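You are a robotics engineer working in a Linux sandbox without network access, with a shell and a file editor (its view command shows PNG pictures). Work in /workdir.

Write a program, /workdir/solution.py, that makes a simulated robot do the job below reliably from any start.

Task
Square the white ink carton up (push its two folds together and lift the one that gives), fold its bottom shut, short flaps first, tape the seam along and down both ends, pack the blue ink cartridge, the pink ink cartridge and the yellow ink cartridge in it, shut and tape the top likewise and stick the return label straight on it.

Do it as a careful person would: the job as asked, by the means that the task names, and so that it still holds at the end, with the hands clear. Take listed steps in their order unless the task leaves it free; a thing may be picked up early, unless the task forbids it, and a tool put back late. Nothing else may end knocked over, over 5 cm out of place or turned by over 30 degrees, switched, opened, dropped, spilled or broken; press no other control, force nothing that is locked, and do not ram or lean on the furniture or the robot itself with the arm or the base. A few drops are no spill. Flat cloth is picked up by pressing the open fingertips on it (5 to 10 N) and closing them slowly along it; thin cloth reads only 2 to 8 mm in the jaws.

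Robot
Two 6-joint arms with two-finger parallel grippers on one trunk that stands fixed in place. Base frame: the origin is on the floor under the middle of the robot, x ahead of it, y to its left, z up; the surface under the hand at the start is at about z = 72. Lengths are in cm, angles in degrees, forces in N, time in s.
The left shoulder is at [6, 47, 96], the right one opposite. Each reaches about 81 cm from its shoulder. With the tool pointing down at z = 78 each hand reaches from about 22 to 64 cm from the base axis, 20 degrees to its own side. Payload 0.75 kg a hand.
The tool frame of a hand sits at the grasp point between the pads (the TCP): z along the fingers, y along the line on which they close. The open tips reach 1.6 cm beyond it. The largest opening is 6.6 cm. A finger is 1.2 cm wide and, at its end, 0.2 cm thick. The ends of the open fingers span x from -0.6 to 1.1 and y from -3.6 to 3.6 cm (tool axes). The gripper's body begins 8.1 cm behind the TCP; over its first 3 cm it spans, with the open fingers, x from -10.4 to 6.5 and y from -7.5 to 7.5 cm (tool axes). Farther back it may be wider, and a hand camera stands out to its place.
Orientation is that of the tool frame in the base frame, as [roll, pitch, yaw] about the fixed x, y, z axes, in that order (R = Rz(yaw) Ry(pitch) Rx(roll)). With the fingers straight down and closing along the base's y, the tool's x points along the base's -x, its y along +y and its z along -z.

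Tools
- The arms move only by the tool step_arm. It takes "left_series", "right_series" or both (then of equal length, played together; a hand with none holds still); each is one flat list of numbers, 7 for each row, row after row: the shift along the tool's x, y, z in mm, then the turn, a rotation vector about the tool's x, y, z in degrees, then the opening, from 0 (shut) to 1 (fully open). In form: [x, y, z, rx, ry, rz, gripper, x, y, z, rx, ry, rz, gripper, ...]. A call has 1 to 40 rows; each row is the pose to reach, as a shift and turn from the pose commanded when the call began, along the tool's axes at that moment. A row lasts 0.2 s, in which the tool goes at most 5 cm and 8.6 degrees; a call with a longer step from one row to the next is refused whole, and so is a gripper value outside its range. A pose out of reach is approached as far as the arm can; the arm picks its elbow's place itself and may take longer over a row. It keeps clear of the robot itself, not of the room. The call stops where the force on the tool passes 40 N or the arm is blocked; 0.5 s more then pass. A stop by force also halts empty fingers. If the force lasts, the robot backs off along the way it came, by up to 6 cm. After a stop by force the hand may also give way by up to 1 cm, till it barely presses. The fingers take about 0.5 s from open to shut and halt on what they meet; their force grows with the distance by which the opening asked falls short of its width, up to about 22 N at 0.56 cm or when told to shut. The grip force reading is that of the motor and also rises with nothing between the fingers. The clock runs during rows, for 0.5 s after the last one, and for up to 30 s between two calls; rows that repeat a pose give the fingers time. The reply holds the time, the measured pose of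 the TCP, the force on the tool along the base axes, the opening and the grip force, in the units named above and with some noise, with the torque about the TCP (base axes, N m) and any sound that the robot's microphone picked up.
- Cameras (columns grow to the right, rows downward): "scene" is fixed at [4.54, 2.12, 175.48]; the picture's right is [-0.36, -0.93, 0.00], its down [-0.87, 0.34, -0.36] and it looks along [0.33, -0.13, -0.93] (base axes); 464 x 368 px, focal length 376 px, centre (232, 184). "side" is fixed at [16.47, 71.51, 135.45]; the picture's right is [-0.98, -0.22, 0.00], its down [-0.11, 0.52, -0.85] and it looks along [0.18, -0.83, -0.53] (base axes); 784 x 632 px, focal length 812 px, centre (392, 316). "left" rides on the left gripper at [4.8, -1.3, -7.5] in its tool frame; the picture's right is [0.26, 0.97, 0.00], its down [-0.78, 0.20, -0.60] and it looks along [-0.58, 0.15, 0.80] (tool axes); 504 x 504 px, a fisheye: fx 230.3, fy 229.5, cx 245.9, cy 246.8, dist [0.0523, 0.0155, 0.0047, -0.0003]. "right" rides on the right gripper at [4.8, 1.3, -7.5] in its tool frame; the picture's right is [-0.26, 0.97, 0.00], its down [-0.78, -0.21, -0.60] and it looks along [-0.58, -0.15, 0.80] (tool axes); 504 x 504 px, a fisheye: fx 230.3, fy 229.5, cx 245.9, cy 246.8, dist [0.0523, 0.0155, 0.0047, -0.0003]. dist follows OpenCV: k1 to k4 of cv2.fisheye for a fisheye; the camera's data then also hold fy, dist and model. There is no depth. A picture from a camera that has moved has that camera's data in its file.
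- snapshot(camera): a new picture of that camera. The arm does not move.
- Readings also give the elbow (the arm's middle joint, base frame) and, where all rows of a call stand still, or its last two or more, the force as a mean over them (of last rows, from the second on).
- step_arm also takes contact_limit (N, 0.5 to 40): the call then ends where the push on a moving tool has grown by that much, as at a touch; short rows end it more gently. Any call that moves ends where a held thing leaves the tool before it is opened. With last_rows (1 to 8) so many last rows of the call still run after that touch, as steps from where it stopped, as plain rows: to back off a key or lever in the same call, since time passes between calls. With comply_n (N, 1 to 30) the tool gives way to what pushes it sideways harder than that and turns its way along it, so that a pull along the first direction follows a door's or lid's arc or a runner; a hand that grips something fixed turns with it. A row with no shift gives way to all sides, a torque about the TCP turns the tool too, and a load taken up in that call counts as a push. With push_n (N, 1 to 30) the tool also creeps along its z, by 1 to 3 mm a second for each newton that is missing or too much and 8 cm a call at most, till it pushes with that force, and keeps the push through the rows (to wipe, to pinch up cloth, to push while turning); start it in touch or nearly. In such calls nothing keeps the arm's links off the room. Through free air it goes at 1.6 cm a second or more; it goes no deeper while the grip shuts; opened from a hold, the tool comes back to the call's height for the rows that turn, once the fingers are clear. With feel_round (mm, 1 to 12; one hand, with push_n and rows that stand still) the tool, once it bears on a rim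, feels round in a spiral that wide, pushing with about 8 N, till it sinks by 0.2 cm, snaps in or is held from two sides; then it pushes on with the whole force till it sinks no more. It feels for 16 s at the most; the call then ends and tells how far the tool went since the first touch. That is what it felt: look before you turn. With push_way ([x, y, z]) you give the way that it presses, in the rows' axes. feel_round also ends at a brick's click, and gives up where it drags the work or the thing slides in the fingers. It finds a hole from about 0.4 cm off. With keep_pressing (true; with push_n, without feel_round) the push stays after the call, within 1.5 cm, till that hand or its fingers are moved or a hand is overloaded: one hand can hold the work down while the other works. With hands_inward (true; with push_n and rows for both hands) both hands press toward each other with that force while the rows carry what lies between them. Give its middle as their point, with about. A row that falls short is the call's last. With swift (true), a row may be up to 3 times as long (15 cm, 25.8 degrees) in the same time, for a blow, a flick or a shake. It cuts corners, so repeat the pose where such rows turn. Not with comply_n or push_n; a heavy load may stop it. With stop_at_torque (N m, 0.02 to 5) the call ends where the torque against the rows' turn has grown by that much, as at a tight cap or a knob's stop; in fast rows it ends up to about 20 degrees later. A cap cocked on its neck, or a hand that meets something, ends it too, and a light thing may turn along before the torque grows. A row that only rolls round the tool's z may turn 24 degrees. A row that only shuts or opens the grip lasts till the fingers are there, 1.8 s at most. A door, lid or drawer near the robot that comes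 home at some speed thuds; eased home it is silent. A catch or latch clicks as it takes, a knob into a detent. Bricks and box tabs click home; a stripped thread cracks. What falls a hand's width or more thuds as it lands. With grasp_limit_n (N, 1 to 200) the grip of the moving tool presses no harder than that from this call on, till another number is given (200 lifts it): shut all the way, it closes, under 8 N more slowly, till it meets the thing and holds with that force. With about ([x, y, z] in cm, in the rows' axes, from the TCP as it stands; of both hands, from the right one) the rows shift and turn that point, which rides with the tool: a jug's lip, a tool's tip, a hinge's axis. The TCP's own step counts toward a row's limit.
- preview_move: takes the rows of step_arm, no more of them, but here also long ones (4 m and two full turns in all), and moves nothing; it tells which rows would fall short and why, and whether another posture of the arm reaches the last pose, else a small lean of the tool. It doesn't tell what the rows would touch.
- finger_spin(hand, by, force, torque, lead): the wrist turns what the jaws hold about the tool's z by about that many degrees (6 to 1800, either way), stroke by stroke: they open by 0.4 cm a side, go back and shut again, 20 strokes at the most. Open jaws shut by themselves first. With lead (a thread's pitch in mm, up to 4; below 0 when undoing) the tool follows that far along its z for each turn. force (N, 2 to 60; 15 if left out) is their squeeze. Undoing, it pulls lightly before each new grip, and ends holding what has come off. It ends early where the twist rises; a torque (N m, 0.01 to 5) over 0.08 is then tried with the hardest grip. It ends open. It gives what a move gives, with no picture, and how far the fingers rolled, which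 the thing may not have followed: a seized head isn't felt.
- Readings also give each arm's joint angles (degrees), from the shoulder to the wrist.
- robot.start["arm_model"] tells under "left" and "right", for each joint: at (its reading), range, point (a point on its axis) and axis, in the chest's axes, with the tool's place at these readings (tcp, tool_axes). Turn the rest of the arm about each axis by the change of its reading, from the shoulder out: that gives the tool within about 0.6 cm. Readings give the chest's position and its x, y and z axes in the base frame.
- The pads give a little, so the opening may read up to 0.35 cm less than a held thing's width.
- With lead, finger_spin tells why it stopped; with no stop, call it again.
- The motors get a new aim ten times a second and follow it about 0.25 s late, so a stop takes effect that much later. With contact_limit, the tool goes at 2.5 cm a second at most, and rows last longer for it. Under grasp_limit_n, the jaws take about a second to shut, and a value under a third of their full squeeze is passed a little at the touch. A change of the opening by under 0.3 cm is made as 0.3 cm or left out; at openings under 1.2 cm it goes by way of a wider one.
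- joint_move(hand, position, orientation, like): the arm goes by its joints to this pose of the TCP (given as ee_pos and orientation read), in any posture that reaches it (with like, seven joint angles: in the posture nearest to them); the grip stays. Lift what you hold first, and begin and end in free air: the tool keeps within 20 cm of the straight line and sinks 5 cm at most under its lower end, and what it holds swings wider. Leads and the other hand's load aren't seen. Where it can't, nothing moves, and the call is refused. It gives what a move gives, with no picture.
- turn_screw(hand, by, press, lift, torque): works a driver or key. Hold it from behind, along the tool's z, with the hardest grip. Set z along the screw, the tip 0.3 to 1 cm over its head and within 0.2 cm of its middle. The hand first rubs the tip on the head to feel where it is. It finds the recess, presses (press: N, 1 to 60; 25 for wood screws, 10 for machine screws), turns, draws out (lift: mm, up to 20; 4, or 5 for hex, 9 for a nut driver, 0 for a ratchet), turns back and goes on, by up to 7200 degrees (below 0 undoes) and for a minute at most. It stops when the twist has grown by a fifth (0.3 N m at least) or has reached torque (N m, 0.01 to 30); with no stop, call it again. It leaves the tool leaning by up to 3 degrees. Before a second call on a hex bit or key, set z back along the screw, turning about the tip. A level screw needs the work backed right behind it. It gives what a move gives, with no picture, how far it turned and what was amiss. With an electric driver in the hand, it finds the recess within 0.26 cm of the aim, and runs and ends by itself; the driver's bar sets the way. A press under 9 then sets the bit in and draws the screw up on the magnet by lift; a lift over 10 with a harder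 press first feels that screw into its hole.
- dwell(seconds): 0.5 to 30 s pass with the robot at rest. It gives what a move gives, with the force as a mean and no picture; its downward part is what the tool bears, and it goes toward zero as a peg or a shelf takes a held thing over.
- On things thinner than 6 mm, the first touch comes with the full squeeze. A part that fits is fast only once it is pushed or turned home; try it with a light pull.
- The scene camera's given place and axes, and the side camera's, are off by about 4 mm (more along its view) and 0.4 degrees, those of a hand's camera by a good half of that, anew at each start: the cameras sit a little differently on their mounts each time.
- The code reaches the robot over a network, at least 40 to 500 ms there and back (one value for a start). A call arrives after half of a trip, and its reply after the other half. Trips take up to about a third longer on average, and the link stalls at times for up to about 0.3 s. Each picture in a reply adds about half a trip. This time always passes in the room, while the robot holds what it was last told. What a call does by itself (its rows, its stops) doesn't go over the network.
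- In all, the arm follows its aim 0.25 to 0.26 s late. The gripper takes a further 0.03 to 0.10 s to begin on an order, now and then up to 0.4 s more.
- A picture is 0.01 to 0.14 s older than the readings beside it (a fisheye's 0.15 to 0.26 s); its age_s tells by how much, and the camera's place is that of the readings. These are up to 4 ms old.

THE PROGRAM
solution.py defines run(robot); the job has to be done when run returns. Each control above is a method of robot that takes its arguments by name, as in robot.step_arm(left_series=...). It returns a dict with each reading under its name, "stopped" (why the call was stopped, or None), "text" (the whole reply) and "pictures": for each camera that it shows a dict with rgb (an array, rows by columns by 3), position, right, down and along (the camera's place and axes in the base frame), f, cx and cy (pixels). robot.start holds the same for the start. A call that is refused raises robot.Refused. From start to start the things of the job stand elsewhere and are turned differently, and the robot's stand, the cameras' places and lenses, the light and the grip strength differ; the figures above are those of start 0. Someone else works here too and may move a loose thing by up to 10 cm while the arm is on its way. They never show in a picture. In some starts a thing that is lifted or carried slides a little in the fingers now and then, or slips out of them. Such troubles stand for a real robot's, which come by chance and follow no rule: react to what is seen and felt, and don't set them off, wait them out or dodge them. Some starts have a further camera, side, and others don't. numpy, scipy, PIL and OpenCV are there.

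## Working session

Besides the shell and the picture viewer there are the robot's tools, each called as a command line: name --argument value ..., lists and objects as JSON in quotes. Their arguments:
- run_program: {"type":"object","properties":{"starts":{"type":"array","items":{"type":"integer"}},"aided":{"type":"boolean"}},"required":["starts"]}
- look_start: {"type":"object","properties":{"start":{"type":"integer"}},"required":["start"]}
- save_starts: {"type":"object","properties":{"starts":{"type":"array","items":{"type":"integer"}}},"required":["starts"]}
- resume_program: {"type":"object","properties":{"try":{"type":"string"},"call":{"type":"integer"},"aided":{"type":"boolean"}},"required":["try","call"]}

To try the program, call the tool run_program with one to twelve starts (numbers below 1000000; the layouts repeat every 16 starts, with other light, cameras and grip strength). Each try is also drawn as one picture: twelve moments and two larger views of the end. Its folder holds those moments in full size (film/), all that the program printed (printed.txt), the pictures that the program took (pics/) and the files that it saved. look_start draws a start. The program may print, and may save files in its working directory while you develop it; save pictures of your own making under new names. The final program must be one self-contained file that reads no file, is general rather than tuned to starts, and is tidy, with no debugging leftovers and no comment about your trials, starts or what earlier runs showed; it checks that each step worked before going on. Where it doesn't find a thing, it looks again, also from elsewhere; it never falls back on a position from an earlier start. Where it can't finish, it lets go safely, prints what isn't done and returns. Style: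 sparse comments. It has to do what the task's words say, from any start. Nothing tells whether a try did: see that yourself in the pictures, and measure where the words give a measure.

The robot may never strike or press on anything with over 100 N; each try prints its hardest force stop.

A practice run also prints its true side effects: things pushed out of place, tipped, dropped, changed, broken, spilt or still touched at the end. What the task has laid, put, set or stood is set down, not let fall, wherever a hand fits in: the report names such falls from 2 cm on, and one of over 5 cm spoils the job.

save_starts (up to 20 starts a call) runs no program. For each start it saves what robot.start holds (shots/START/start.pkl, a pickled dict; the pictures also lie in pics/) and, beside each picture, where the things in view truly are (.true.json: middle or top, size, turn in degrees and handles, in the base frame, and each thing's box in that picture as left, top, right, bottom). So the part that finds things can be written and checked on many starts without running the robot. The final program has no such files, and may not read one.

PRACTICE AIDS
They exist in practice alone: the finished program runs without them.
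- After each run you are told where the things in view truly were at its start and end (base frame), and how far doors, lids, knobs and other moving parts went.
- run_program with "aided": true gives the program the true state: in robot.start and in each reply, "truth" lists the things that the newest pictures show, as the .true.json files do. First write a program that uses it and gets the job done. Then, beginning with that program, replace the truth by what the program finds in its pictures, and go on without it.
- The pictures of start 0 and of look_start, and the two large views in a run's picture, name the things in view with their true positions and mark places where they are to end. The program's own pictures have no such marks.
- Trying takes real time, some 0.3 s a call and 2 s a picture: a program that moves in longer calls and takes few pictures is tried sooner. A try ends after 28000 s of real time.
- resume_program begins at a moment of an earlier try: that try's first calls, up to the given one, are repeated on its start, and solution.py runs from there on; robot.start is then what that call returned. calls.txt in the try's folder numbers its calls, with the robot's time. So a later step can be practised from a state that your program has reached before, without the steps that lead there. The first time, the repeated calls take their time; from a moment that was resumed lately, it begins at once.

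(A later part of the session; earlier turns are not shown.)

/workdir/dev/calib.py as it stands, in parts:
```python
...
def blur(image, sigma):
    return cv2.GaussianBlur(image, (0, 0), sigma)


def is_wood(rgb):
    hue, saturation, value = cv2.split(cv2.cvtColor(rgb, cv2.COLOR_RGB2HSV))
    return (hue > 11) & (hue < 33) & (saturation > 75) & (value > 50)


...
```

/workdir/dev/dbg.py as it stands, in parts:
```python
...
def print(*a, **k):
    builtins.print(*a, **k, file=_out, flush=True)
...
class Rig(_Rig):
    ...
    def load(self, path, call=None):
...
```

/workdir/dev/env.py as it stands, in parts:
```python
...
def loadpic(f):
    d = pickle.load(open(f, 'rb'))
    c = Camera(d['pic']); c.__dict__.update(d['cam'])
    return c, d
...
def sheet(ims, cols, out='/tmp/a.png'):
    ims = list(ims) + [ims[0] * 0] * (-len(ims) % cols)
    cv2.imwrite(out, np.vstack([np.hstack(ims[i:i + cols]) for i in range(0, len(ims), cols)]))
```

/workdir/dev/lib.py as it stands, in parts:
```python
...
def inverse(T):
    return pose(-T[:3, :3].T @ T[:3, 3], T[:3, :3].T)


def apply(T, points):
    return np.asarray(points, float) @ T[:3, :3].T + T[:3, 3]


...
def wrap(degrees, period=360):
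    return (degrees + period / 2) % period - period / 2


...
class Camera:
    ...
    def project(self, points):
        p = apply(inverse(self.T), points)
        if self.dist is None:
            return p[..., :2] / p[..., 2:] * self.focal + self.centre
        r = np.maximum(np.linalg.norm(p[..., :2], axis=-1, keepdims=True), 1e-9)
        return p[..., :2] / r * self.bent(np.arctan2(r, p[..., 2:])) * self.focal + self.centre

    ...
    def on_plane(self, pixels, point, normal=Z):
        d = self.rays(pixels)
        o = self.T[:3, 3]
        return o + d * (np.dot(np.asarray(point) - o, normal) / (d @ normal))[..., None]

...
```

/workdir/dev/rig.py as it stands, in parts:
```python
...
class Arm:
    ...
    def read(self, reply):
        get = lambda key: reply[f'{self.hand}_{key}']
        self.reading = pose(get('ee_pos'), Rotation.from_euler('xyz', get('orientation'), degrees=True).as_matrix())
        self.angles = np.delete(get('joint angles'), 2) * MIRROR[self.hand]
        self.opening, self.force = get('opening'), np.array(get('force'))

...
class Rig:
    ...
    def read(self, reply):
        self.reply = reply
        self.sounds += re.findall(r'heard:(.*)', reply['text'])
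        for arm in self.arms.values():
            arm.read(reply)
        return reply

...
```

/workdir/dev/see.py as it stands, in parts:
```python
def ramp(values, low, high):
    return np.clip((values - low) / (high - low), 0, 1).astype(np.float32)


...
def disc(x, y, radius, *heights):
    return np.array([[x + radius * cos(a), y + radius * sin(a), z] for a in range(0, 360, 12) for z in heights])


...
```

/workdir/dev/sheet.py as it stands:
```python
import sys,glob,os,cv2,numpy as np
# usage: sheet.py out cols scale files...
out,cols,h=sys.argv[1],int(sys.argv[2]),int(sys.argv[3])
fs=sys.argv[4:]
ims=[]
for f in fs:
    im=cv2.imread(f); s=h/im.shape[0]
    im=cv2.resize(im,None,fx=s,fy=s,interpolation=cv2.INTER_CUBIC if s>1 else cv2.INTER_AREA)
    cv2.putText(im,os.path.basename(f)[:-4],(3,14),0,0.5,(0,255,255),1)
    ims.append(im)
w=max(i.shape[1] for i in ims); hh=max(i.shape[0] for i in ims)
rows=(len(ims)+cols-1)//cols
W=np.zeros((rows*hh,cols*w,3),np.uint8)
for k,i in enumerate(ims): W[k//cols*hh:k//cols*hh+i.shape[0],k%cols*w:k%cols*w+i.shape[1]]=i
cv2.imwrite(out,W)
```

```bash
cd /workdir; sed -n 290,336p dev/job.py; cat dev/dbg.py dev/truth.py dev/explain.py dev/o.sh
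```

```text
        path, opening = stages(*option), sin((carton.skew if option[0] > 0 else 180 - carton.skew) / 2)
        rig.swing(**path, grip=both(lambda hand: opening))
        rig.learn(*HANDS)
        rig.go(**both(lambda hand: path[hand][1]), speed=1, hold=1)
        rig.go(**both(lambda hand: path[hand][2:-1]), speed=1.2, turn=3, hold=1)
        rig.go(**both(lambda hand: path[hand][-1]), hold=1)
        carton = see_carton(rig, Carton(*SPOT, carton.yaw + option[1] * turn, carton.way, carton.skew))
    raise Failed('the carton does not come to the working place')


def fingertip(rig, hand, points, boxes, allowed, spared=2.4):
    """Poses that lead shut fingertips along some points."""
    shifts = np.array([pose(point) for point in points])

    def along(*orientation):
        return {hand: shifts @ tip_pose([0, 0, 0], toward(*orientation))}

    option, _ = choose(rig, [o for o in ORIENTATIONS if allowed(toward(*o)[:, 2])], along, boxes, spared=spared,
                       dislike=lambda azimuth, tilt, roll: tilt / 200)
    return list(along(*option)[hand])


def splay(rig, carton, kind, angle):
    """Bends a pair of flaps outward to make room for the hand."""

    def path(hand):
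        points = [on_flap(carton.hinge(hand, kind), a, 6, -0.4) for a in np.linspace(35, -angle, 5)]
        boxes = [*rig.room('carton'), carton.beyond(hand, kind), carton.box(0), *carton.flaps(OTHER[kind])]
        return fingertip(rig, hand, [points[0] + 5 * Z, *points, points[-1] + 4 * Z, points[-1] + 10 * Z], boxes, lambda z: z[2] < -0.9)

    paths = both(path)
    rig.swing(**paths, grip=both(lambda hand: 0))
    rig.learn(*HANDS)
    rig.go(**both(lambda hand: paths[hand][1:-2]), speed=1.2)
    rig.wait(6)
    rig.go(**both(lambda hand: paths[hand][-2:]), speed=1.5)
    carton.bent[kind] = -0.55 * angle
    rig.boxes['carton'] = carton.box()
    trace(rig, 'splayed')


def fold(rig, carton, kind, hands, angle):
    """Pushes flaps over with the fingertips, which stay on them."""
    start = carton.bent[kind]

    def path(hand):
        hinge = carton.hinge(hand, kind)


import pickle, builtins, os, time
T0 = time.time()
np.set_printoptions(precision=2, suppress=True, linewidth=200)
_out = open('out.txt', 'w')
def print(*a, **k):
    builtins.print(*a, **k, file=_out, flush=True)
_Rig = Rig
class Rig(_Rig):
    calls = -1
    ignore = ()
    has_side = False
    def read(self, r):
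        self.calls += 1
        with open('replies.txt', 'a') as f: f.write('#%d\n' % self.calls + r['text'] + '\n\n')
        extra = [l[:170] for l in r['text'].split('\n') if l and not re.match(r'(left|right)_|chest|stops so far|time_s|(left|right) joints allow|picture|heard: (rip|snap)', l)]
        if extra and self.calls: print('  !!', self.calls, extra)
        return super().read(r)
    def plan(self, goals, speed, turn):
        rows = super().plan(goals, speed, turn)
        for h in goals:
            Q = np.array([r[h] for r in rows])
            if overrun(Q).any(): print('  !! limits', h, Q.min(0), Q.max(0))
            P = np.array([apply(chain(h, q)[0], hull(self.arms[h].grip)) for q in Q])
            boxes = {'platform': (pose([-10, 0, 80]), np.array([25, 70, 3.5]))}
            for t in self.reply.get('truth') or []:
                if t['name'].endswith('cartridge') or t['name'] == 'label feeder':
                    boxes[t['name']] = (pose(t['centre'], rot(Z, t['yaw'])), np.array(t['size']) / 2)
            for n, b in boxes.items():
                c = clearance(P, b)
                if c.min() < 0.3 and n not in self.ignore and (n in self.boxes or n == 'platform'): print('  !! near', h, n, '%.1f' % c.min())
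        return rows
    def snap(self, cam, tag):
        r = self.robot.snapshot(camera=cam)
        p = r['pictures'][cam]
        self.calls += 1
        self.last_truth = r
        pickle.dump(dict(cam=self.placed(cam, p).__dict__, pic=p, at={h: a.at for h, a in self.arms.items()}, q={h: a.q for h, a in self.arms.items()}, truth=r.get('truth')), open(f'{tag}_{cam}.pkl', 'wb'))
        cv2.imwrite(f'{tag}_{cam}.png', p['rgb'][..., ::-1])
        return r
    def picture(self, cam):
        return self.placed(cam, self.snap(cam, 'p%03d' % (self.calls + 1))['pictures'][cam])
    def save(self, tag, **extra):
        more = {k: v for k, v in self.__dict__.items() if k not in ('robot', 'arms', 'left', 'right', 'reply', 'last_truth', 'known', 'carton')}
        pickle.dump(dict(calls=self.calls, scene_fix=self.scene_fix, arms={h: dict(a.__dict__) for h, a in self.arms.items()}, more=more,
                         carton=self.carton.__dict__ if getattr(self, 'carton', None) else None, **extra), open(f'ck_{self.calls}.pkl', 'wb'))
        print('checkpoint', tag, 'call', self.calls, 'time', self.reply['time_s'], 'real', round(time.time() - T0), 'cpu', round(time.process_time()))
    def load(self, path, call=None):
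        d = pickle.load(open('/workdir/runs/' + path, 'rb'))
        for h, a in self.arms.items():
            for k in set(d['arms'][h]) - {'reading', 'angles', 'opening', 'force'}: setattr(a, k, d['arms'][h][k])
        self.__dict__.update(d.get('more', {}))
        if d.get('carton'):
            self.carton = Carton(0, 0, 0, 'up')
            self.carton.__dict__.update(d['carton'])
        self.calls, self.scene_fix = d['calls'], d['scene_fix']
        if call:
            self.calls = call
            for a in self.arms.values(): a.restart()
        return d
SHORT = {'left wall': 'LW', 'right wall': 'RW', 'back wall': 'BW', 'left bottom flap': 'lb', 'right bottom flap': 'rb', 'front bottom flap': 'fb', 'back bottom flap': 'bb', 'left top flap': 'lt', 'right top flap': 'rt', 'front top flap': 'ft', 'back top flap': 'bt'}
def state(r):
    s = ''
    for t in sorted(r.get('truth') or [], key=lambda t: t['name']):
        n = t['name'].replace('white ink carton', '').strip()
        if n in SHORT and round(t['now']) and n not in ('back wall', 'right wall'): s += ' %s=%d' % (SHORT[n], round(t['now']))
        elif n == '': s += ' C=%s/%d/%d' % (t['centre'], t['yaw'], t['tilt'])
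    return s
def rep(rig, tag, cam=None, hands=HANDS, frame=np.eye(4)):
    r = rig.reply
    for c in (cam or '').split(): r = rig.snap(c, tag)
    f = lambda v, n=1: ','.join('%.*f' % (n, x) for x in v)
    print(tag, *['%s %s lag %s F %s |' % (h[0], f(apply(inverse(frame), rig.arms[h].tip)), f(rig.arms[h].lag @ frame[:3, :3]), f(rig.arms[h].force, 0)) for h in hands], state(r))
def thing(r, name):
    for t in r['truth']:
        if t['name'] == name: return t
def flat_frame(r):
    t = thing(r, 'white ink carton inside')
    R = rot(Z, t['yaw'] + 90)
    return pose(np.array([*t['top'][:2], 72]) + R @ X * 4.5, R)
def gun_state(rig, r):
    t = thing(r, 'blue tape gun')
    if t: print('   gun', t['centre'], t['yaw'], t['tilt'], 'in tool', apply(inverse(rig.right.at), [t['centre'], t.get('handles', [t['centre']])[0]]).ravel())
def gunpose(p, psi, lam):
    t = rot(Z, psi) @ X
    l = math.radians(lam)
    u = -(math.cos(l) * Z + math.sin(l) * t); v = -(math.cos(l) * t - math.sin(l) * Z)
    return pose(p, np.column_stack([u, v, np.cross(u, v)]))
CAM = {'right': pose([4.8, 1.3, -7.5], Rotation.from_matrix(np.column_stack([[-0.26, 0.97, 0.00], [-0.78, -0.21, -0.60], [-0.58, -0.15, 0.80]])).as_matrix()),
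       'left': pose([4.8, -1.3, -7.5], Rotation.from_matrix(np.column_stack([[0.26, 0.97, 0.00], [-0.78, 0.20, -0.60], [-0.58, 0.15, 0.80]])).as_matrix())}
def look_pose(hand, eye, at, up=Z, lift=22):
    eye = np.asarray(eye, float)
    along = unit(np.asarray(at, float) - eye)
    down = unit(-np.asarray(up, float) + along * np.dot(up, along))
    return pose(eye, np.column_stack([np.cross(down, along), down, along]) @ rot(X, -lift)) @ inverse(CAM[hand])

def carton(r):
    """Frame with origin mid-carton, x along F (as truth), from wall pivots."""
    return {t['name'].replace('white ink carton', '').strip(): t for t in r['truth'] if 'carton' in t['name']}

def true_boxes(rig, r):
    rig.boxes['leaflet'] = span([64, -26, 72], [85, 18, 98])
    for t in r['truth']:
        if t['name'].endswith('cartridge') or t['name'] in ('label feeder', 'blue tape gun'):
            rig.boxes[t['name']] = (pose(t['centre'], rot(Z, t['yaw'])), np.array(t['size']) / 2)
def box_frame(r, z=89.55):
    c = carton(r)
    t = c['']
    R = rot(Z, t['yaw'] + 180)
    th = math.radians(c['left wall']['now']) if 'left wall' in c else math.pi / 2
    return pose(np.array([*t['centre'][:2], z]) + R @ [-7.5 * math.cos(th), -7.5 * math.sin(th), 0], R)
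ORI = [(a, t, r) for a in range(-180, 180, 15) for t in (0, 10, 20, 30, 45, 60, 75) for r in range(-180, 180, 30) if t or r == 0]
RS = np.array([tip_pose([0, 0, 0], toward(*o)) for o in ORI])
def fixed(arm, tips, boxes, spared=1.2, dislike=0):
    paths = np.array([pose(p) for p in tips]) @ RS[:, None]
    k, cost = choose(arm, paths, boxes, skin=hull(0, spared), dislike=dislike)
    print(arm.hand, 'orientation', ORI[k], round(cost, 2))
    return RS[k]
def gun_in_tool(rig, r):
    t = thing(r, 'blue tape gun')
    c, h = apply(inverse(rig.right.at), [t['centre'], t['handles'][0]])
    side = np.sign(c[1] - h[1])
    d = c - h
    u = unit([d[0], 0, d[2]])
    v = side * Y
    R = np.column_stack([u, v, np.cross(u, v)])
    a = math.degrees(math.atan2(d @ v, d @ u) - math.atan2(1.75, 9.35))
    R = R @ rot(Z, a)
    return pose(c - R @ [-13.75, 5.1, 0], R)
class GunTest:
    def __init__(s, rig, C):
        s.rig, s.C = rig, C
        s.psi = math.degrees(math.atan2(C[1, 0], C[0, 0]))
        s.refit()
    def refit(s):
        rig = s.rig
        s.GT = gun_in_tool(rig, rig.snap('scene', 'g'))
        rig.right.point = s.GT[:3, 3]
    def P(s, x, z, lam, y=0):
        G = gunpose(apply(s.C, [x, y, z]), s.psi, lam)
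        return G @ inverse(s.GT)
    def R(s, t, c='side'):
        rig, C = s.rig, s.C
        G = inverse(C) @ rig.right.at @ s.GT
        line = '%s roller %s F %s op %.2f' % (t, G[:3, 3], np.round(rig.right.force @ C[:3, :3], 1), rig.right.opening)
        for k in c.split(): r = rig.snap(k, t)
        if c and thing(r, 'blue tape gun'):
            G = inverse(C) @ rig.right.at @ gun_in_tool(rig, r)
            line += ' | true %s lean %.0f side %.0f' % (G[:3, 3], math.degrees(math.atan2(-G[0, 0], -G[2, 0])), math.degrees(math.asin(G[1, 0])))
            line += ' ' + ' '.join(x for x in state(r).split() if x[:2] in ('fb', 'bb', 'LW')) + ' '.join(x['name'] for x in r['truth'] if 'tape' in x['name'] and 'gun' not in x['name'])
        print(line)
def heard(rig, what):
    return bool(re.search(r'heard:.*\b' + what, rig.reply['text']))
def true_C(r):
    """Carton frame, upside down: origin mid-walls."""
    return box_frame(r, carton(r)['']['centre'][2])
def trace(rig, tag, cam='scene'):
    rig.traced = getattr(rig, 'traced', 0) + 1
    cam = ' '.join(c for c in cam.split() if c != 'side' or rig.has_side)
    tag = tag.replace(' ', '')
    rep(rig, '%03d%s' % (rig.calls, tag), cam)
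    r = rig.last_truth
    if tag in ('put', 'packed', 'gripped') and hasattr(rig, 'known'):
        print('     ', [(t['name'][:4], list(np.round(apply(inverse(rig.known.frame), t['centre']), 1).astype(float).tolist()), round(wrap(t['yaw'] - rig.known.yaw, 180)), t['tilt']) for t in r['truth'] if 'cartridge' in t['name']])

def run_steps(rig, first=0, last=99):
    if not first: rig.has_side = 'side' in rig.robot.start['pictures']
    for k, (name, step) in enumerate(STEPS):
        if first <= k <= last:
            print('####', k, name)
            step(rig)
            rig.save('after %d' % k)
def look(rig, tag):
    rig.swing(**PARKED)
    return rig.snap('scene', '%s%03d' % (tag, rig.calls + 1))
def see_room(rig):
    r = look(rig, 'room')
    true_boxes(rig, r)
    rig.boxes['gun'] = rig.boxes.pop('blue tape gun')
    rig.boxes['feeder'] = rig.boxes.pop('label feeder')
def see_label(rig):
    t = thing(look(rig, 'label'), 'return label')
    return placed(*t['centre'], t['yaw'] + 90)
def see_flat(rig, expected):
    r = look(rig, 'flat')
    c = carton(r)
    th = c['left wall']['now']
    yaw = heading(-np.array(c['left wall']['axis']))
    p = np.array(c['left wall']['centre']) - rot(Z, yaw) @ [0, 11 - 7.5 * cos(th), 0]
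    flat = Flat(*p[:2], yaw, th)
    print('flat', p, yaw, th)
    rig.boxes['carton'] = flat.box()
    return flat
def see_carton(rig, expected):
    rig.boxes['carton'] = expected.box()
    r = look(rig, 'carton')
    c = carton(r)
    if '' not in c: c[''] = next(dict(centre=np.array(t['top']) + rot(Z, t['yaw'] + 90) @ X * 7.68, yaw=t['yaw']) for t in [c['inside']]); print('  !! no carton truth')
    t = c['']
    th = next((c[k]['now'] for k in ('left wall', 'right wall') if k in c), None) or (180 - c['back wall']['now'] if 'back wall' in c else 90)
    sign = 1 if expected.way == 'down' else -1
    mid = np.array([*t['centre'][:2], 0]) - 7.68 * rot(Z, t['yaw'] + 180) @ [math.cos(math.radians(th)), sign * math.sin(math.radians(th)), 0]
    found = Carton(*mid[:2], t['yaw'], expected.way, th if sign > 0 else 180 - th)
    found.bent = dict(expected.bent)
    print('carton', found.middle, found.yaw, found.skew, 'expected', expected.middle, expected.yaw)
    rig.boxes['carton'] = found.box()
    rig.known = found
    return found
def see_cartridges(rig):
    r = rig.snap('scene', 'cart%03d' % (rig.calls + 1))
    return {t['name']: placed(*t['centre'], t['yaw']) for t in r['truth'] if t['name'].endswith('cartridge')}
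def seam_report(seam, goal, push, gun):
    rig = seam.rig
    r = rig.last_truth
    angles = lambda G: '%3.0f %4.1f' % (math.degrees(math.atan2(-G[0, 0], -G[2, 0])), math.degrees(math.asin(G[1, 0])))
    f = lambda v: ','.join('%.1f' % x for x in v)
    line = '  %s p%s seen %s %s' % (f(goal), list(map(int, push)), f(gun[:3, 3]), angles(gun))
    if r.get('truth') and thing(r, 'blue tape gun'):
        G = inverse(seam.frame) @ rig.right.at @ gun_in_tool(rig, r) @ pose([.4, .05, 0])
        line += ' true %s %s' % (f(G[:3, 3]), angles(G))
    print(line, 'lead', f(seam.lead), 'dr %.0f' % rig.fitted[2], ''.join(rig.sounds).replace(',', '').split())
def see_gun(rig):
    t = thing(rig.snap('scene', 'gun%03d' % (rig.calls + 1)), 'blue tape gun')
    rig.boxes.pop('blue tape gun', None)
    rig.boxes['gun'] = (placed(*t['centre'], t['yaw']), np.array(t['size']) / 2)
    print('gun', t['centre'], t['yaw'], t['tilt'])
    return placed(*t['centre'], t['yaw']) @ pose([14.15, -5.05, 0])

def explain(rig, make, option, least, made, boxes, skin):
    line = '  choose %s %s %.1f' % (make.__qualname__.split('.')[0], np.round(option, 1), least)
    if least > 2.5:
        names = {id(b): n for n, b in [*rig.boxes.items(), ('platform', FURNITURE[0]), ('table', FURNITURE[1])]}
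        for hand, P in made.items():
            P = np.array(P)
            cost, q = strain(hand, P, rig.arms[hand].aim)
            Q, spare = postures(hand, P)
            Q = min(Q, key=lambda Q: np.abs(Q[0] - q).sum())
            line += ' | %s strain %.1f' % (hand[0], cost)
            if cost > 1.2: line += ' q %s..%s spare %.1f' % (Q.min(0).round(), Q.max(0).round(), spare.min())
            for k, box in enumerate(boxes):
                c = clearance(skin @ P[:, :3, :3].swapaxes(-1, -2) + P[:, None, :3, 3], box)
                if c.min() < 0.6: line += ' %s@%d %.1f' % (names.get(id(box), k), c.argmin(), c.min())
    print(line)
cat $(ls -d /workdir/runs/* | sort -V | tail -1)/out.txt
```

```bash
cd /workdir; ls runs | tail -12; ls runs/069_start0 runs/069_start0/pics | head -50; ls shots/0 shots/0/pics; cat shots/0/pics/000_scene.true.json | python3 -c "
import json,sys
d=json.load(sys.stdin)
print(json.dumps(d)[:3000])"
```

```text
061_start11
062_start11
063_start11
064_start11
065_start11
066_start11
067_start11
068_start11
069_start0
069_start15
069_start3
069_start9
runs/069_start0:
calls.txt
film
film.png
out.txt
p002_scene.pkl
p002_scene.png
p004_left.pkl
p004_left.png
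p005_right.pkl
p005_right.png
p007_left.pkl
p007_left.png
p008_right.pkl
p008_right.png
p010_left.pkl
p010_left.png
p011_right.pkl
p011_right.png
p013_left.pkl
p013_left.png
p014_right.pkl
p014_right.png
p016_left.pkl
p016_left.png
p017_right.pkl
p017_right.png
p019_left.pkl
p019_left.png
p020_right.pkl
p020_right.png
p022_left.pkl
p022_left.png
p023_right.pkl
p023_right.png
p025_left.pkl
p025_left.png
p026_right.pkl
p026_right.png
pics
printed.txt
replies.txt
room028_scene.pkl
room028_scene.png
solution.py

runs/069_start0/pics:
000_left.json
000_left.png
000_right.json
shots/0:
pics
start.pkl

shots/0/pics:
000_left.json
000_left.png
000_left.true.json
000_right.json
000_right.png
000_right.true.json
000_scene.json
000_scene.png
000_scene.true.json
000_side.json
000_side.png
000_side.true.json
{"time_s": 0.0, "things": [{"name": "white ink carton", "centre": [37.8, 0.0, 72.2], "size": [22.0, 10.1, 0.4], "yaw": -90.0, "tilt": 0, "foot_top_z": [72.0, 72.3]}, {"name": "blue ink cartridge", "centre": [24.3, -34.0, 74.6], "size": [3.0, 9.0, 5.2], "yaw": 3.0, "tilt": 0, "foot_top_z": [72.0, 77.2], "box": [309, 195, 345, 220]}, {"name": "white ink carton inside", "top": [33.3, 0.0, 79.8], "size": [20.8, 13.8], "yaw": -90.0}, {"name": "pink ink cartridge", "centre": [45.3, -34.6, 74.6], "size": [3.0, 9.0, 5.2], "yaw": -123.0, "tilt": 0, "foot_top_z": [72.0, 77.2], "box": [289, 127, 304, 162]}, {"name": "yellow ink cartridge", "centre": [35.0, -33.7, 74.6], "size": [3.0, 9.0, 5.2], "yaw": 21.0, "tilt": 0, "foot_top_z": [72.0, 77.2], "box": [294, 159, 325, 190]}, {"name": "return label", "centre": [45.3, 25.5, 79.5], "size": [7.6, 11.4, 0.0], "yaw": -90.0, "tilt": 0, "foot_top_z": [79.4, 79.6], "box": [76, 185, 105, 216]}, {"name": "white ink carton left wall", "centre": [37.8,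 3.5, 72.8], "moves": "turns", "axis": [-1.0, 0.0, 0.0], "pivot": [37.8, -4.0, 72.9], "now": 2.0, "shut_open": [90.0, 0.0], "box": [154, 189, 215, 238]}, {"name": "white ink carton left bottom flap", "centre": [29.3, 3.5, 72.8], "handles": [[26.3, 1.1, 72.9]], "moves": "turns", "axis": [0.0, -1.0, 0.03], "pivot": [33.1, 3.5, 72.8], "now": 0.0, "shut_open": [90.0, 0.0], "box": [166, 219, 224, 263]}, {"name": "white ink carton front bottom flap", "centre": [28.9, 0.0, 72.2], "handles": [[25.9, 3.6, 72.2]], "moves": "turns", "axis": [0.0, 1.0, 0.0], "pivot": [32.7, 0.0, 72.2], "now": 0.0, "shut_open": [90.0, 0.0], "box": [175, 220, 248, 264]}, {"name": "white ink carton left top flap", "centre": [46.3, 3.5, 72.8], "handles": [[49.3, 3.5, 72.8]], "moves": "turns", "axis": [0.0, 1.0, -0.03], "pivot": [42.5, 3.5, 72.8], "now": 0.0, "shut_open": [90.0, 0.0], "box": [152, 174, 203, 206]}, {"name": "blue tape gun", "centre": [41.2, -47.3, 74.9], "size": [30.7, 12.5, 5.8], "yaw": -2.0, "tilt": 0, "foot_top_z": [72.0, 77.8], "handles": [[31.7, -48.7, 74.9]], "box": [318, 118, 375, 187]}, {"name": "white ink carton front top flap", "centre": [46.7, 0.0, 72.2], "handles": [[49.7, 0.0, 72.2]], "moves": "turns", "axis": [0.0, -1.0, 0.0], "pivot": [42.9, 0.0, 72.2], "now": 0.0, "shut_open": [90.0, 0.0]}, {"name": "white ink carton right bottom flap", "centre": [29.3, -18.5, 72.4], "handles": [[26.3, -16.1, 72.4]], "moves": "turns", "axis": [0.0, 1.0, -0.03], "pivot": [33.1, -18.5, 72.4], "now": -0.0, "shut_open": [90.0, 0.0]}, {"name": "white ink carton back wall", "centre": [37.8, -15.0, 73.1], "moves": "turns", "axis": [-1.0, 0.0, 0.0], "pivot": [37.8, -26.0, 72.9], "now": 178.0, "shut_open": [90.0, 0.0], "box": [203, 162, 288, 220]}, {"name": "white ink carton back bottom flap", "centre":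 [28.9, -15.0, 73.1], "handles": [[25.9, -18.6, 73.1]], "moves": "turns", "axis": [0.0, -1.0, 0.0], "pivot": [32.7, -15.0, 73.1], "now": 0.0, "shut_open": [90.0, 0.0], "box": [217, 193, 298, 244]}, {"n
```

```bash
cd /workdir; python3 dev/sheet.py /tmp/a.png 2 640 runs/069_start0/room028_scene.png runs/069_start3/room028_scene.png runs/069_start9/room028_scene.png runs/069_start15/room028_scene.png
```

```text
(no output)
```

View /tmp/a.png

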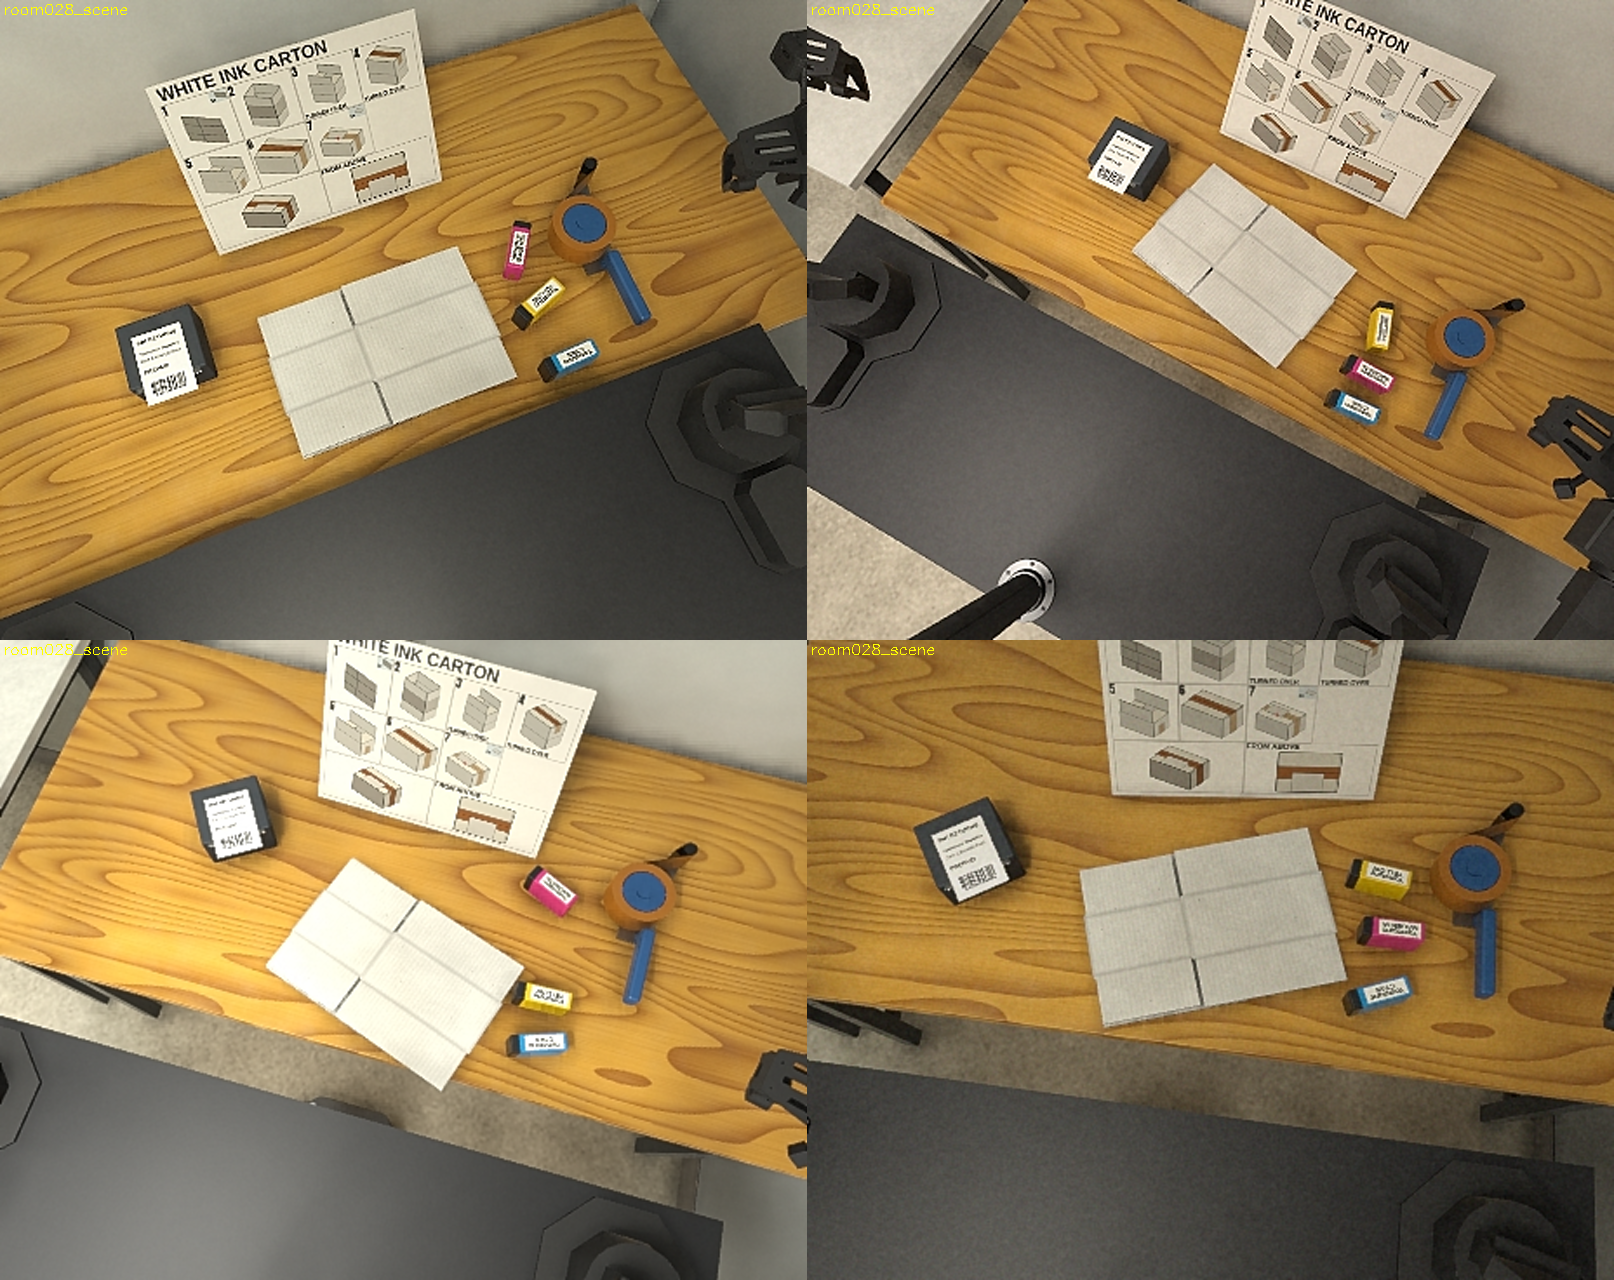

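```bash
cd /workdir; cp dev/find.py dev/find0.py; python3 - <<'E'
import json,glob
for s in range(16):
    T={}
    for f in glob.glob(f'shots/{s}/pics/000_*.true.json'):
        for t in json.load(open(f))['things']: T[t['name']]=t
    c=json.load(open(f'shots/{s}/pics/000_scene.json'))
    o=[ (n,t) for n,t in T.items() if not any(k in n for k in ('carton','cartridge','gun','label'))]
    print(s, [round(v) for v in c['position']], round(c['f']), 'side' if glob.glob(f'shots/{s}/pics/000_side.json') else '', [(n,t.get('centre'),t.get('size'),t.get('yaw'),t.get('tilt')) for n,t in o])
E
ls runs/037*/*scene.pkl runs/05[4-9]*/*scene.pkl runs/06[0-8]*/*scene.pkl | wc -l; ls runs/037*/*scene.pkl runs/05[3468]*/*scene.pkl runs/06[0158]*/*scene.pkl | sed 's/runs.//; s/_start11//; s/_scene.pkl//' | tr '\n' ' '
```

```text
0 [5, 2, 175] 376 side []
1 [29, -31, 178] 344 side []
2 [28, -12, 176] 363 side []
3 [9, -16, 175] 321 side []
4 [21, -25, 177] 284 side []
5 [-6, -3, 209] 506 side []
6 [18, 10, 178] 399 side []
7 [-5, -9, 209] 506 side []
8 [8, -8, 176] 372 side []
9 [15, -16, 173] 350 side []
10 [7, -2, 176] 388 side []
11 [31, -6, 179] 330 side []
12 [5, -19, 211] 464 side []
13 [-4, 7, 209] 506 side []
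14 [5, -33, 209] 437 side []
15 [11, -13, 174] 408 side []
116
037/b110 037/b80 037/b95 037/pre 037/s0 037/s 037/t110 037/t125 037/t135 037/t47 037/t70 037/t90 053/e 053/g 053/l34 053/l42 053/l50 053/left 053/look 053/put 053/round 053/s0 053/z-3 053/z-6 054/c0 054/c1 054/c2 054/clamp 054/down 054/dwell 054/s0 054/up 054/x 056/s0 056/see 058/01splayed 058/02splayed 058/03gripped 058/04put 058/05packed 058/06gripped 058/07put 058/08packed 058/09gripped 058/10put 058/11packed 058/12half 058/13folded 058/14creased 058/15sprung 058/16half 058/17folded 058/18unpinned 058/19half 058/20folded 058/21shut 058/s0 058/see 060/01leg 060/02taped 060/03end 060/held 060/s0 060/see 061/01leg 061/02taped 061/held 061/s0 065/01leg 065/02taped 065/p467 065/s0 068/01over 068/02touch 068/03a20 068/04a12 068/05press 068/06wiped 068/07opened 068/08back 068/09away 068/10done 068/11end 068/s0 
```

```bash
cd /workdir; cat > dev/find.py <<'E'


def silhouette(camera, solids, size=None, origin=0, scale=1):
    mask = np.zeros(size or camera.rgb.shape[:2], np.uint8)
    for solid in solids:
        pixels = (camera.project(solid) - origin + 0.5) * scale - 0.5
        cv2.fillConvexPoly(mask, cv2.convexHull(np.int32(pixels.clip(-9999, 9999) * 16)), 1, shift=4)
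    return mask


def grown(mask, pixels):
    return cv2.dilate(mask.astype(np.uint8), cv2.getStructuringElement(cv2.MORPH_ELLIPSE, (2 * pixels + 1,) * 2)) > 0


def patches(mask, least):
    count, labels, stats, _ = cv2.connectedComponentsWithStats(mask.astype(np.uint8))
    return [labels == k for k in range(1, count) if stats[k, cv2.CC_STAT_AREA] >= least]


def search(camera, evidence, solids, starts, reach):
    """Slides each guess (x, y and further numbers) to where its silhouette best covers the evidence; best first."""
    found = []
    for x in starts:
        middle = np.vstack(solids(x)).mean(0)
        pixel = camera.project(middle)
        half = int(np.abs(camera.project(np.vstack(solids(x))) - pixel).max()) + 5
        mask = silhouette(camera, solids(x), (2 * half + 1,) * 2, pixel - half)
        scores = cv2.filter2D(evidence, -1, np.float32(mask - 0.5 * (grown(mask, 4) & ~grown(mask, 1))), borderType=cv2.BORDER_CONSTANT)
        _, score, _, best = cv2.minMaxLoc(scores, silhouette(camera, [disc(*middle[:2], reach, middle[2])]))
        found.append((score, x + np.r_[(camera.on_plane(best, middle) - middle)[:2], 0 * x[2:]]))
    return [x for score, x in sorted(found, key=lambda pair: -pair[0])]


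def settle(camera, evidence, solids, start, steps):
    """Refines a guess; gives also the evidence covered, and how well it fits, from 0 to 1."""
    pixels = camera.project(np.vstack(solids(start)))
    origin, size = pixels.min(0).round() - 24, np.int32(np.ptp(pixels, axis=0)) + 48
    scale = int(np.clip(600 / size.max(), 1, 4))
    grid = np.float32((np.indices(size[::-1] * scale)[::-1] + 0.5) / scale - 0.5 + origin[:, None, None])
    fine = cv2.remap(evidence, *grid, cv2.INTER_LINEAR)
    cover = lambda x: silhouette(camera, solids(x), fine.shape, origin, scale)
    score = lambda x: cv2.mean(fine * cover(x))[0] * fine.size / scale**2 - 1.5 * (((x - start) / steps)[3:]**2).sum()
    x, best = start, score(start)
    for part in (1, 0.5, 0.25, 0.12, 0.06):
        for _ in range(8):
            before = x
            for step in np.vstack([np.diag(steps), -np.diag(steps)]) * part:
                while (value := score(x + step)) > best:
                    x, best = x + step, value
            if x is before:
                break
            while (value := score(2 * x - before)) > best:
                x, before, best = 2 * x - before, x, value
    mask = cover(x) > 0
    spilt = fine[grown(mask, 8 * scale) & ~grown(mask, 2 * scale)].clip(0).sum()
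    return x, best, (fine[mask].sum() - spilt) / (np.abs(fine[mask]).sum() + 0.1 * mask.sum() + 1)


def locate(camera, evidence, solids, starts, steps, reach):
    """The numbers that place a thing, and how well it fits there."""
    starts = np.array(starts, float)
    tried = search(camera, evidence, solids, starts, reach)[:3] if reach else starts
    x, _, quality = max((settle(camera, evidence, solids, x, np.array(steps, float)) for x in tried), key=lambda fit: fit[1])
    return x, quality


class View:
    """A picture's pixels, sorted by colour against the table's wood and white card."""

    def __init__(self, camera, wood, white):
        self.camera = camera
        self.rays = camera.rays(np.dstack(np.indices(camera.rgb.shape[:2])[::-1]))
        r, g, b = cv2.split(blur(camera.rgb.astype(np.float32), 0.5) / np.float32(white))
        cool = lambda r, b: (b - r) / (b + r + 0.06)
        hue = lambda r, g, b: np.degrees(np.arctan2(3**0.5 * (g - b), 2 * r - g - b))
        self.bright = np.maximum(r, g).clip(b)
        strong = ramp((self.bright - np.minimum(r, g).clip(None, b)) / (self.bright + 0.1), 0.2, 0.4)
        near = lambda angle, width: strong * ramp(width - np.abs(wrap(hue(r, g, b) - angle)), -4, 4)
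        self.warm = ramp(cool(r, b) / cool(*(wood / white)[::2]), 0.3, 0.7)
        self.tints = {'blue': near(205, 40), 'pink': near(335, 27), 'yellow': near(hue(*wood / white) + 29, 21) * ramp(cool(r, b) / cool(*(wood / white)[::2]), 0.7, 1)}
        self.grey = (1 - self.warm) * (1 - self.tints['blue']) * (1 - self.tints['pink'])
        self.card = self.grey * ramp(self.bright, 0.28, 0.42)
        self.tape = near(hue(*wood / white) - 17, 11)

    def clear_of(self, boxes):
        """The pixels that look past some boxes."""
        clear = True
        for frame, half in boxes:
            origin, rays = apply(inverse(frame), self.camera.T[:3, 3]), self.rays @ frame[:3, :3] + 1e-9
            a, b = (-half - origin) / rays, (half - origin) / rays
            clear &= np.minimum(a, b).max(-1).clip(0) >= np.maximum(a, b).min(-1)
        return clear


def palette(camera):
    """The colours of wood and of white card, and the pixels that show the table."""
    woody = is_wood(camera.rgb)
    table = np.zeros(woody.shape, np.uint8)
    cv2.fillConvexPoly(table, cv2.convexHull(cv2.findNonZero(np.uint8(np.any(patches(~grown(~woody, 2), 600), 0)))), 1)
    others = camera.rgb[(table > 0) & ~grown(woody, 1)]
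    return np.median(camera.rgb[woody], 0), np.median(others[others.min(1) >= np.percentile(others.min(1), 70)], 0), table > 0
E
cat > /tmp/t.py <<'E'
exec(open('/workdir/dev/env.py').read())
exec(open('dev/find.py').read())
ims=[]
fs=[f'runs/069_start{s}/room028_scene.pkl' for s in (0,9)]+['runs/037_start11/s_scene.pkl','runs/058_start11/see_scene.pkl','runs/060_start11/03end_scene.pkl']
cams=[loadpic(f)[0] for f in fs]
cams+= [Camera(pickle.load(open(f'shots/{s}/start.pkl','rb'))['pictures']['scene']) for s in (8,10,4)]
for c in cams:
    wood,white,table=palette(c)
    print(wood,white)
    v=View(c,wood,white)
    im=np.dstack([v.card*255]*3)*(0.5+0.5*table[...,None])
    im+=v.warm[...,None]*[0,40,70]
    for k,col in (('blue',[255,100,0]),('pink',[180,0,255]),('yellow',[0,255,255])):
        t=v.tints[k][...,None]; im=im*(1-t)+t*col
    ims+= [c.rgb[...,::-1], im.clip(0,255).astype(np.uint8)]
sheet(ims,4)
E
python3 /tmp/t.py
```

```text
[170. 124.  54.] [227. 221. 197.]
[206. 153.  71.] [255. 255. 240.]
[160. 119.  54.] [205. 201. 185.]
[167. 126.  57.] [213. 209. 192.]
[177. 133.  61.] [226. 225. 210.]
[221. 168.  78.] [255. 255. 251.]
[159. 110.  52.] [222. 202. 180.]
[151. 103.  46.] [202. 185. 165.]
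```

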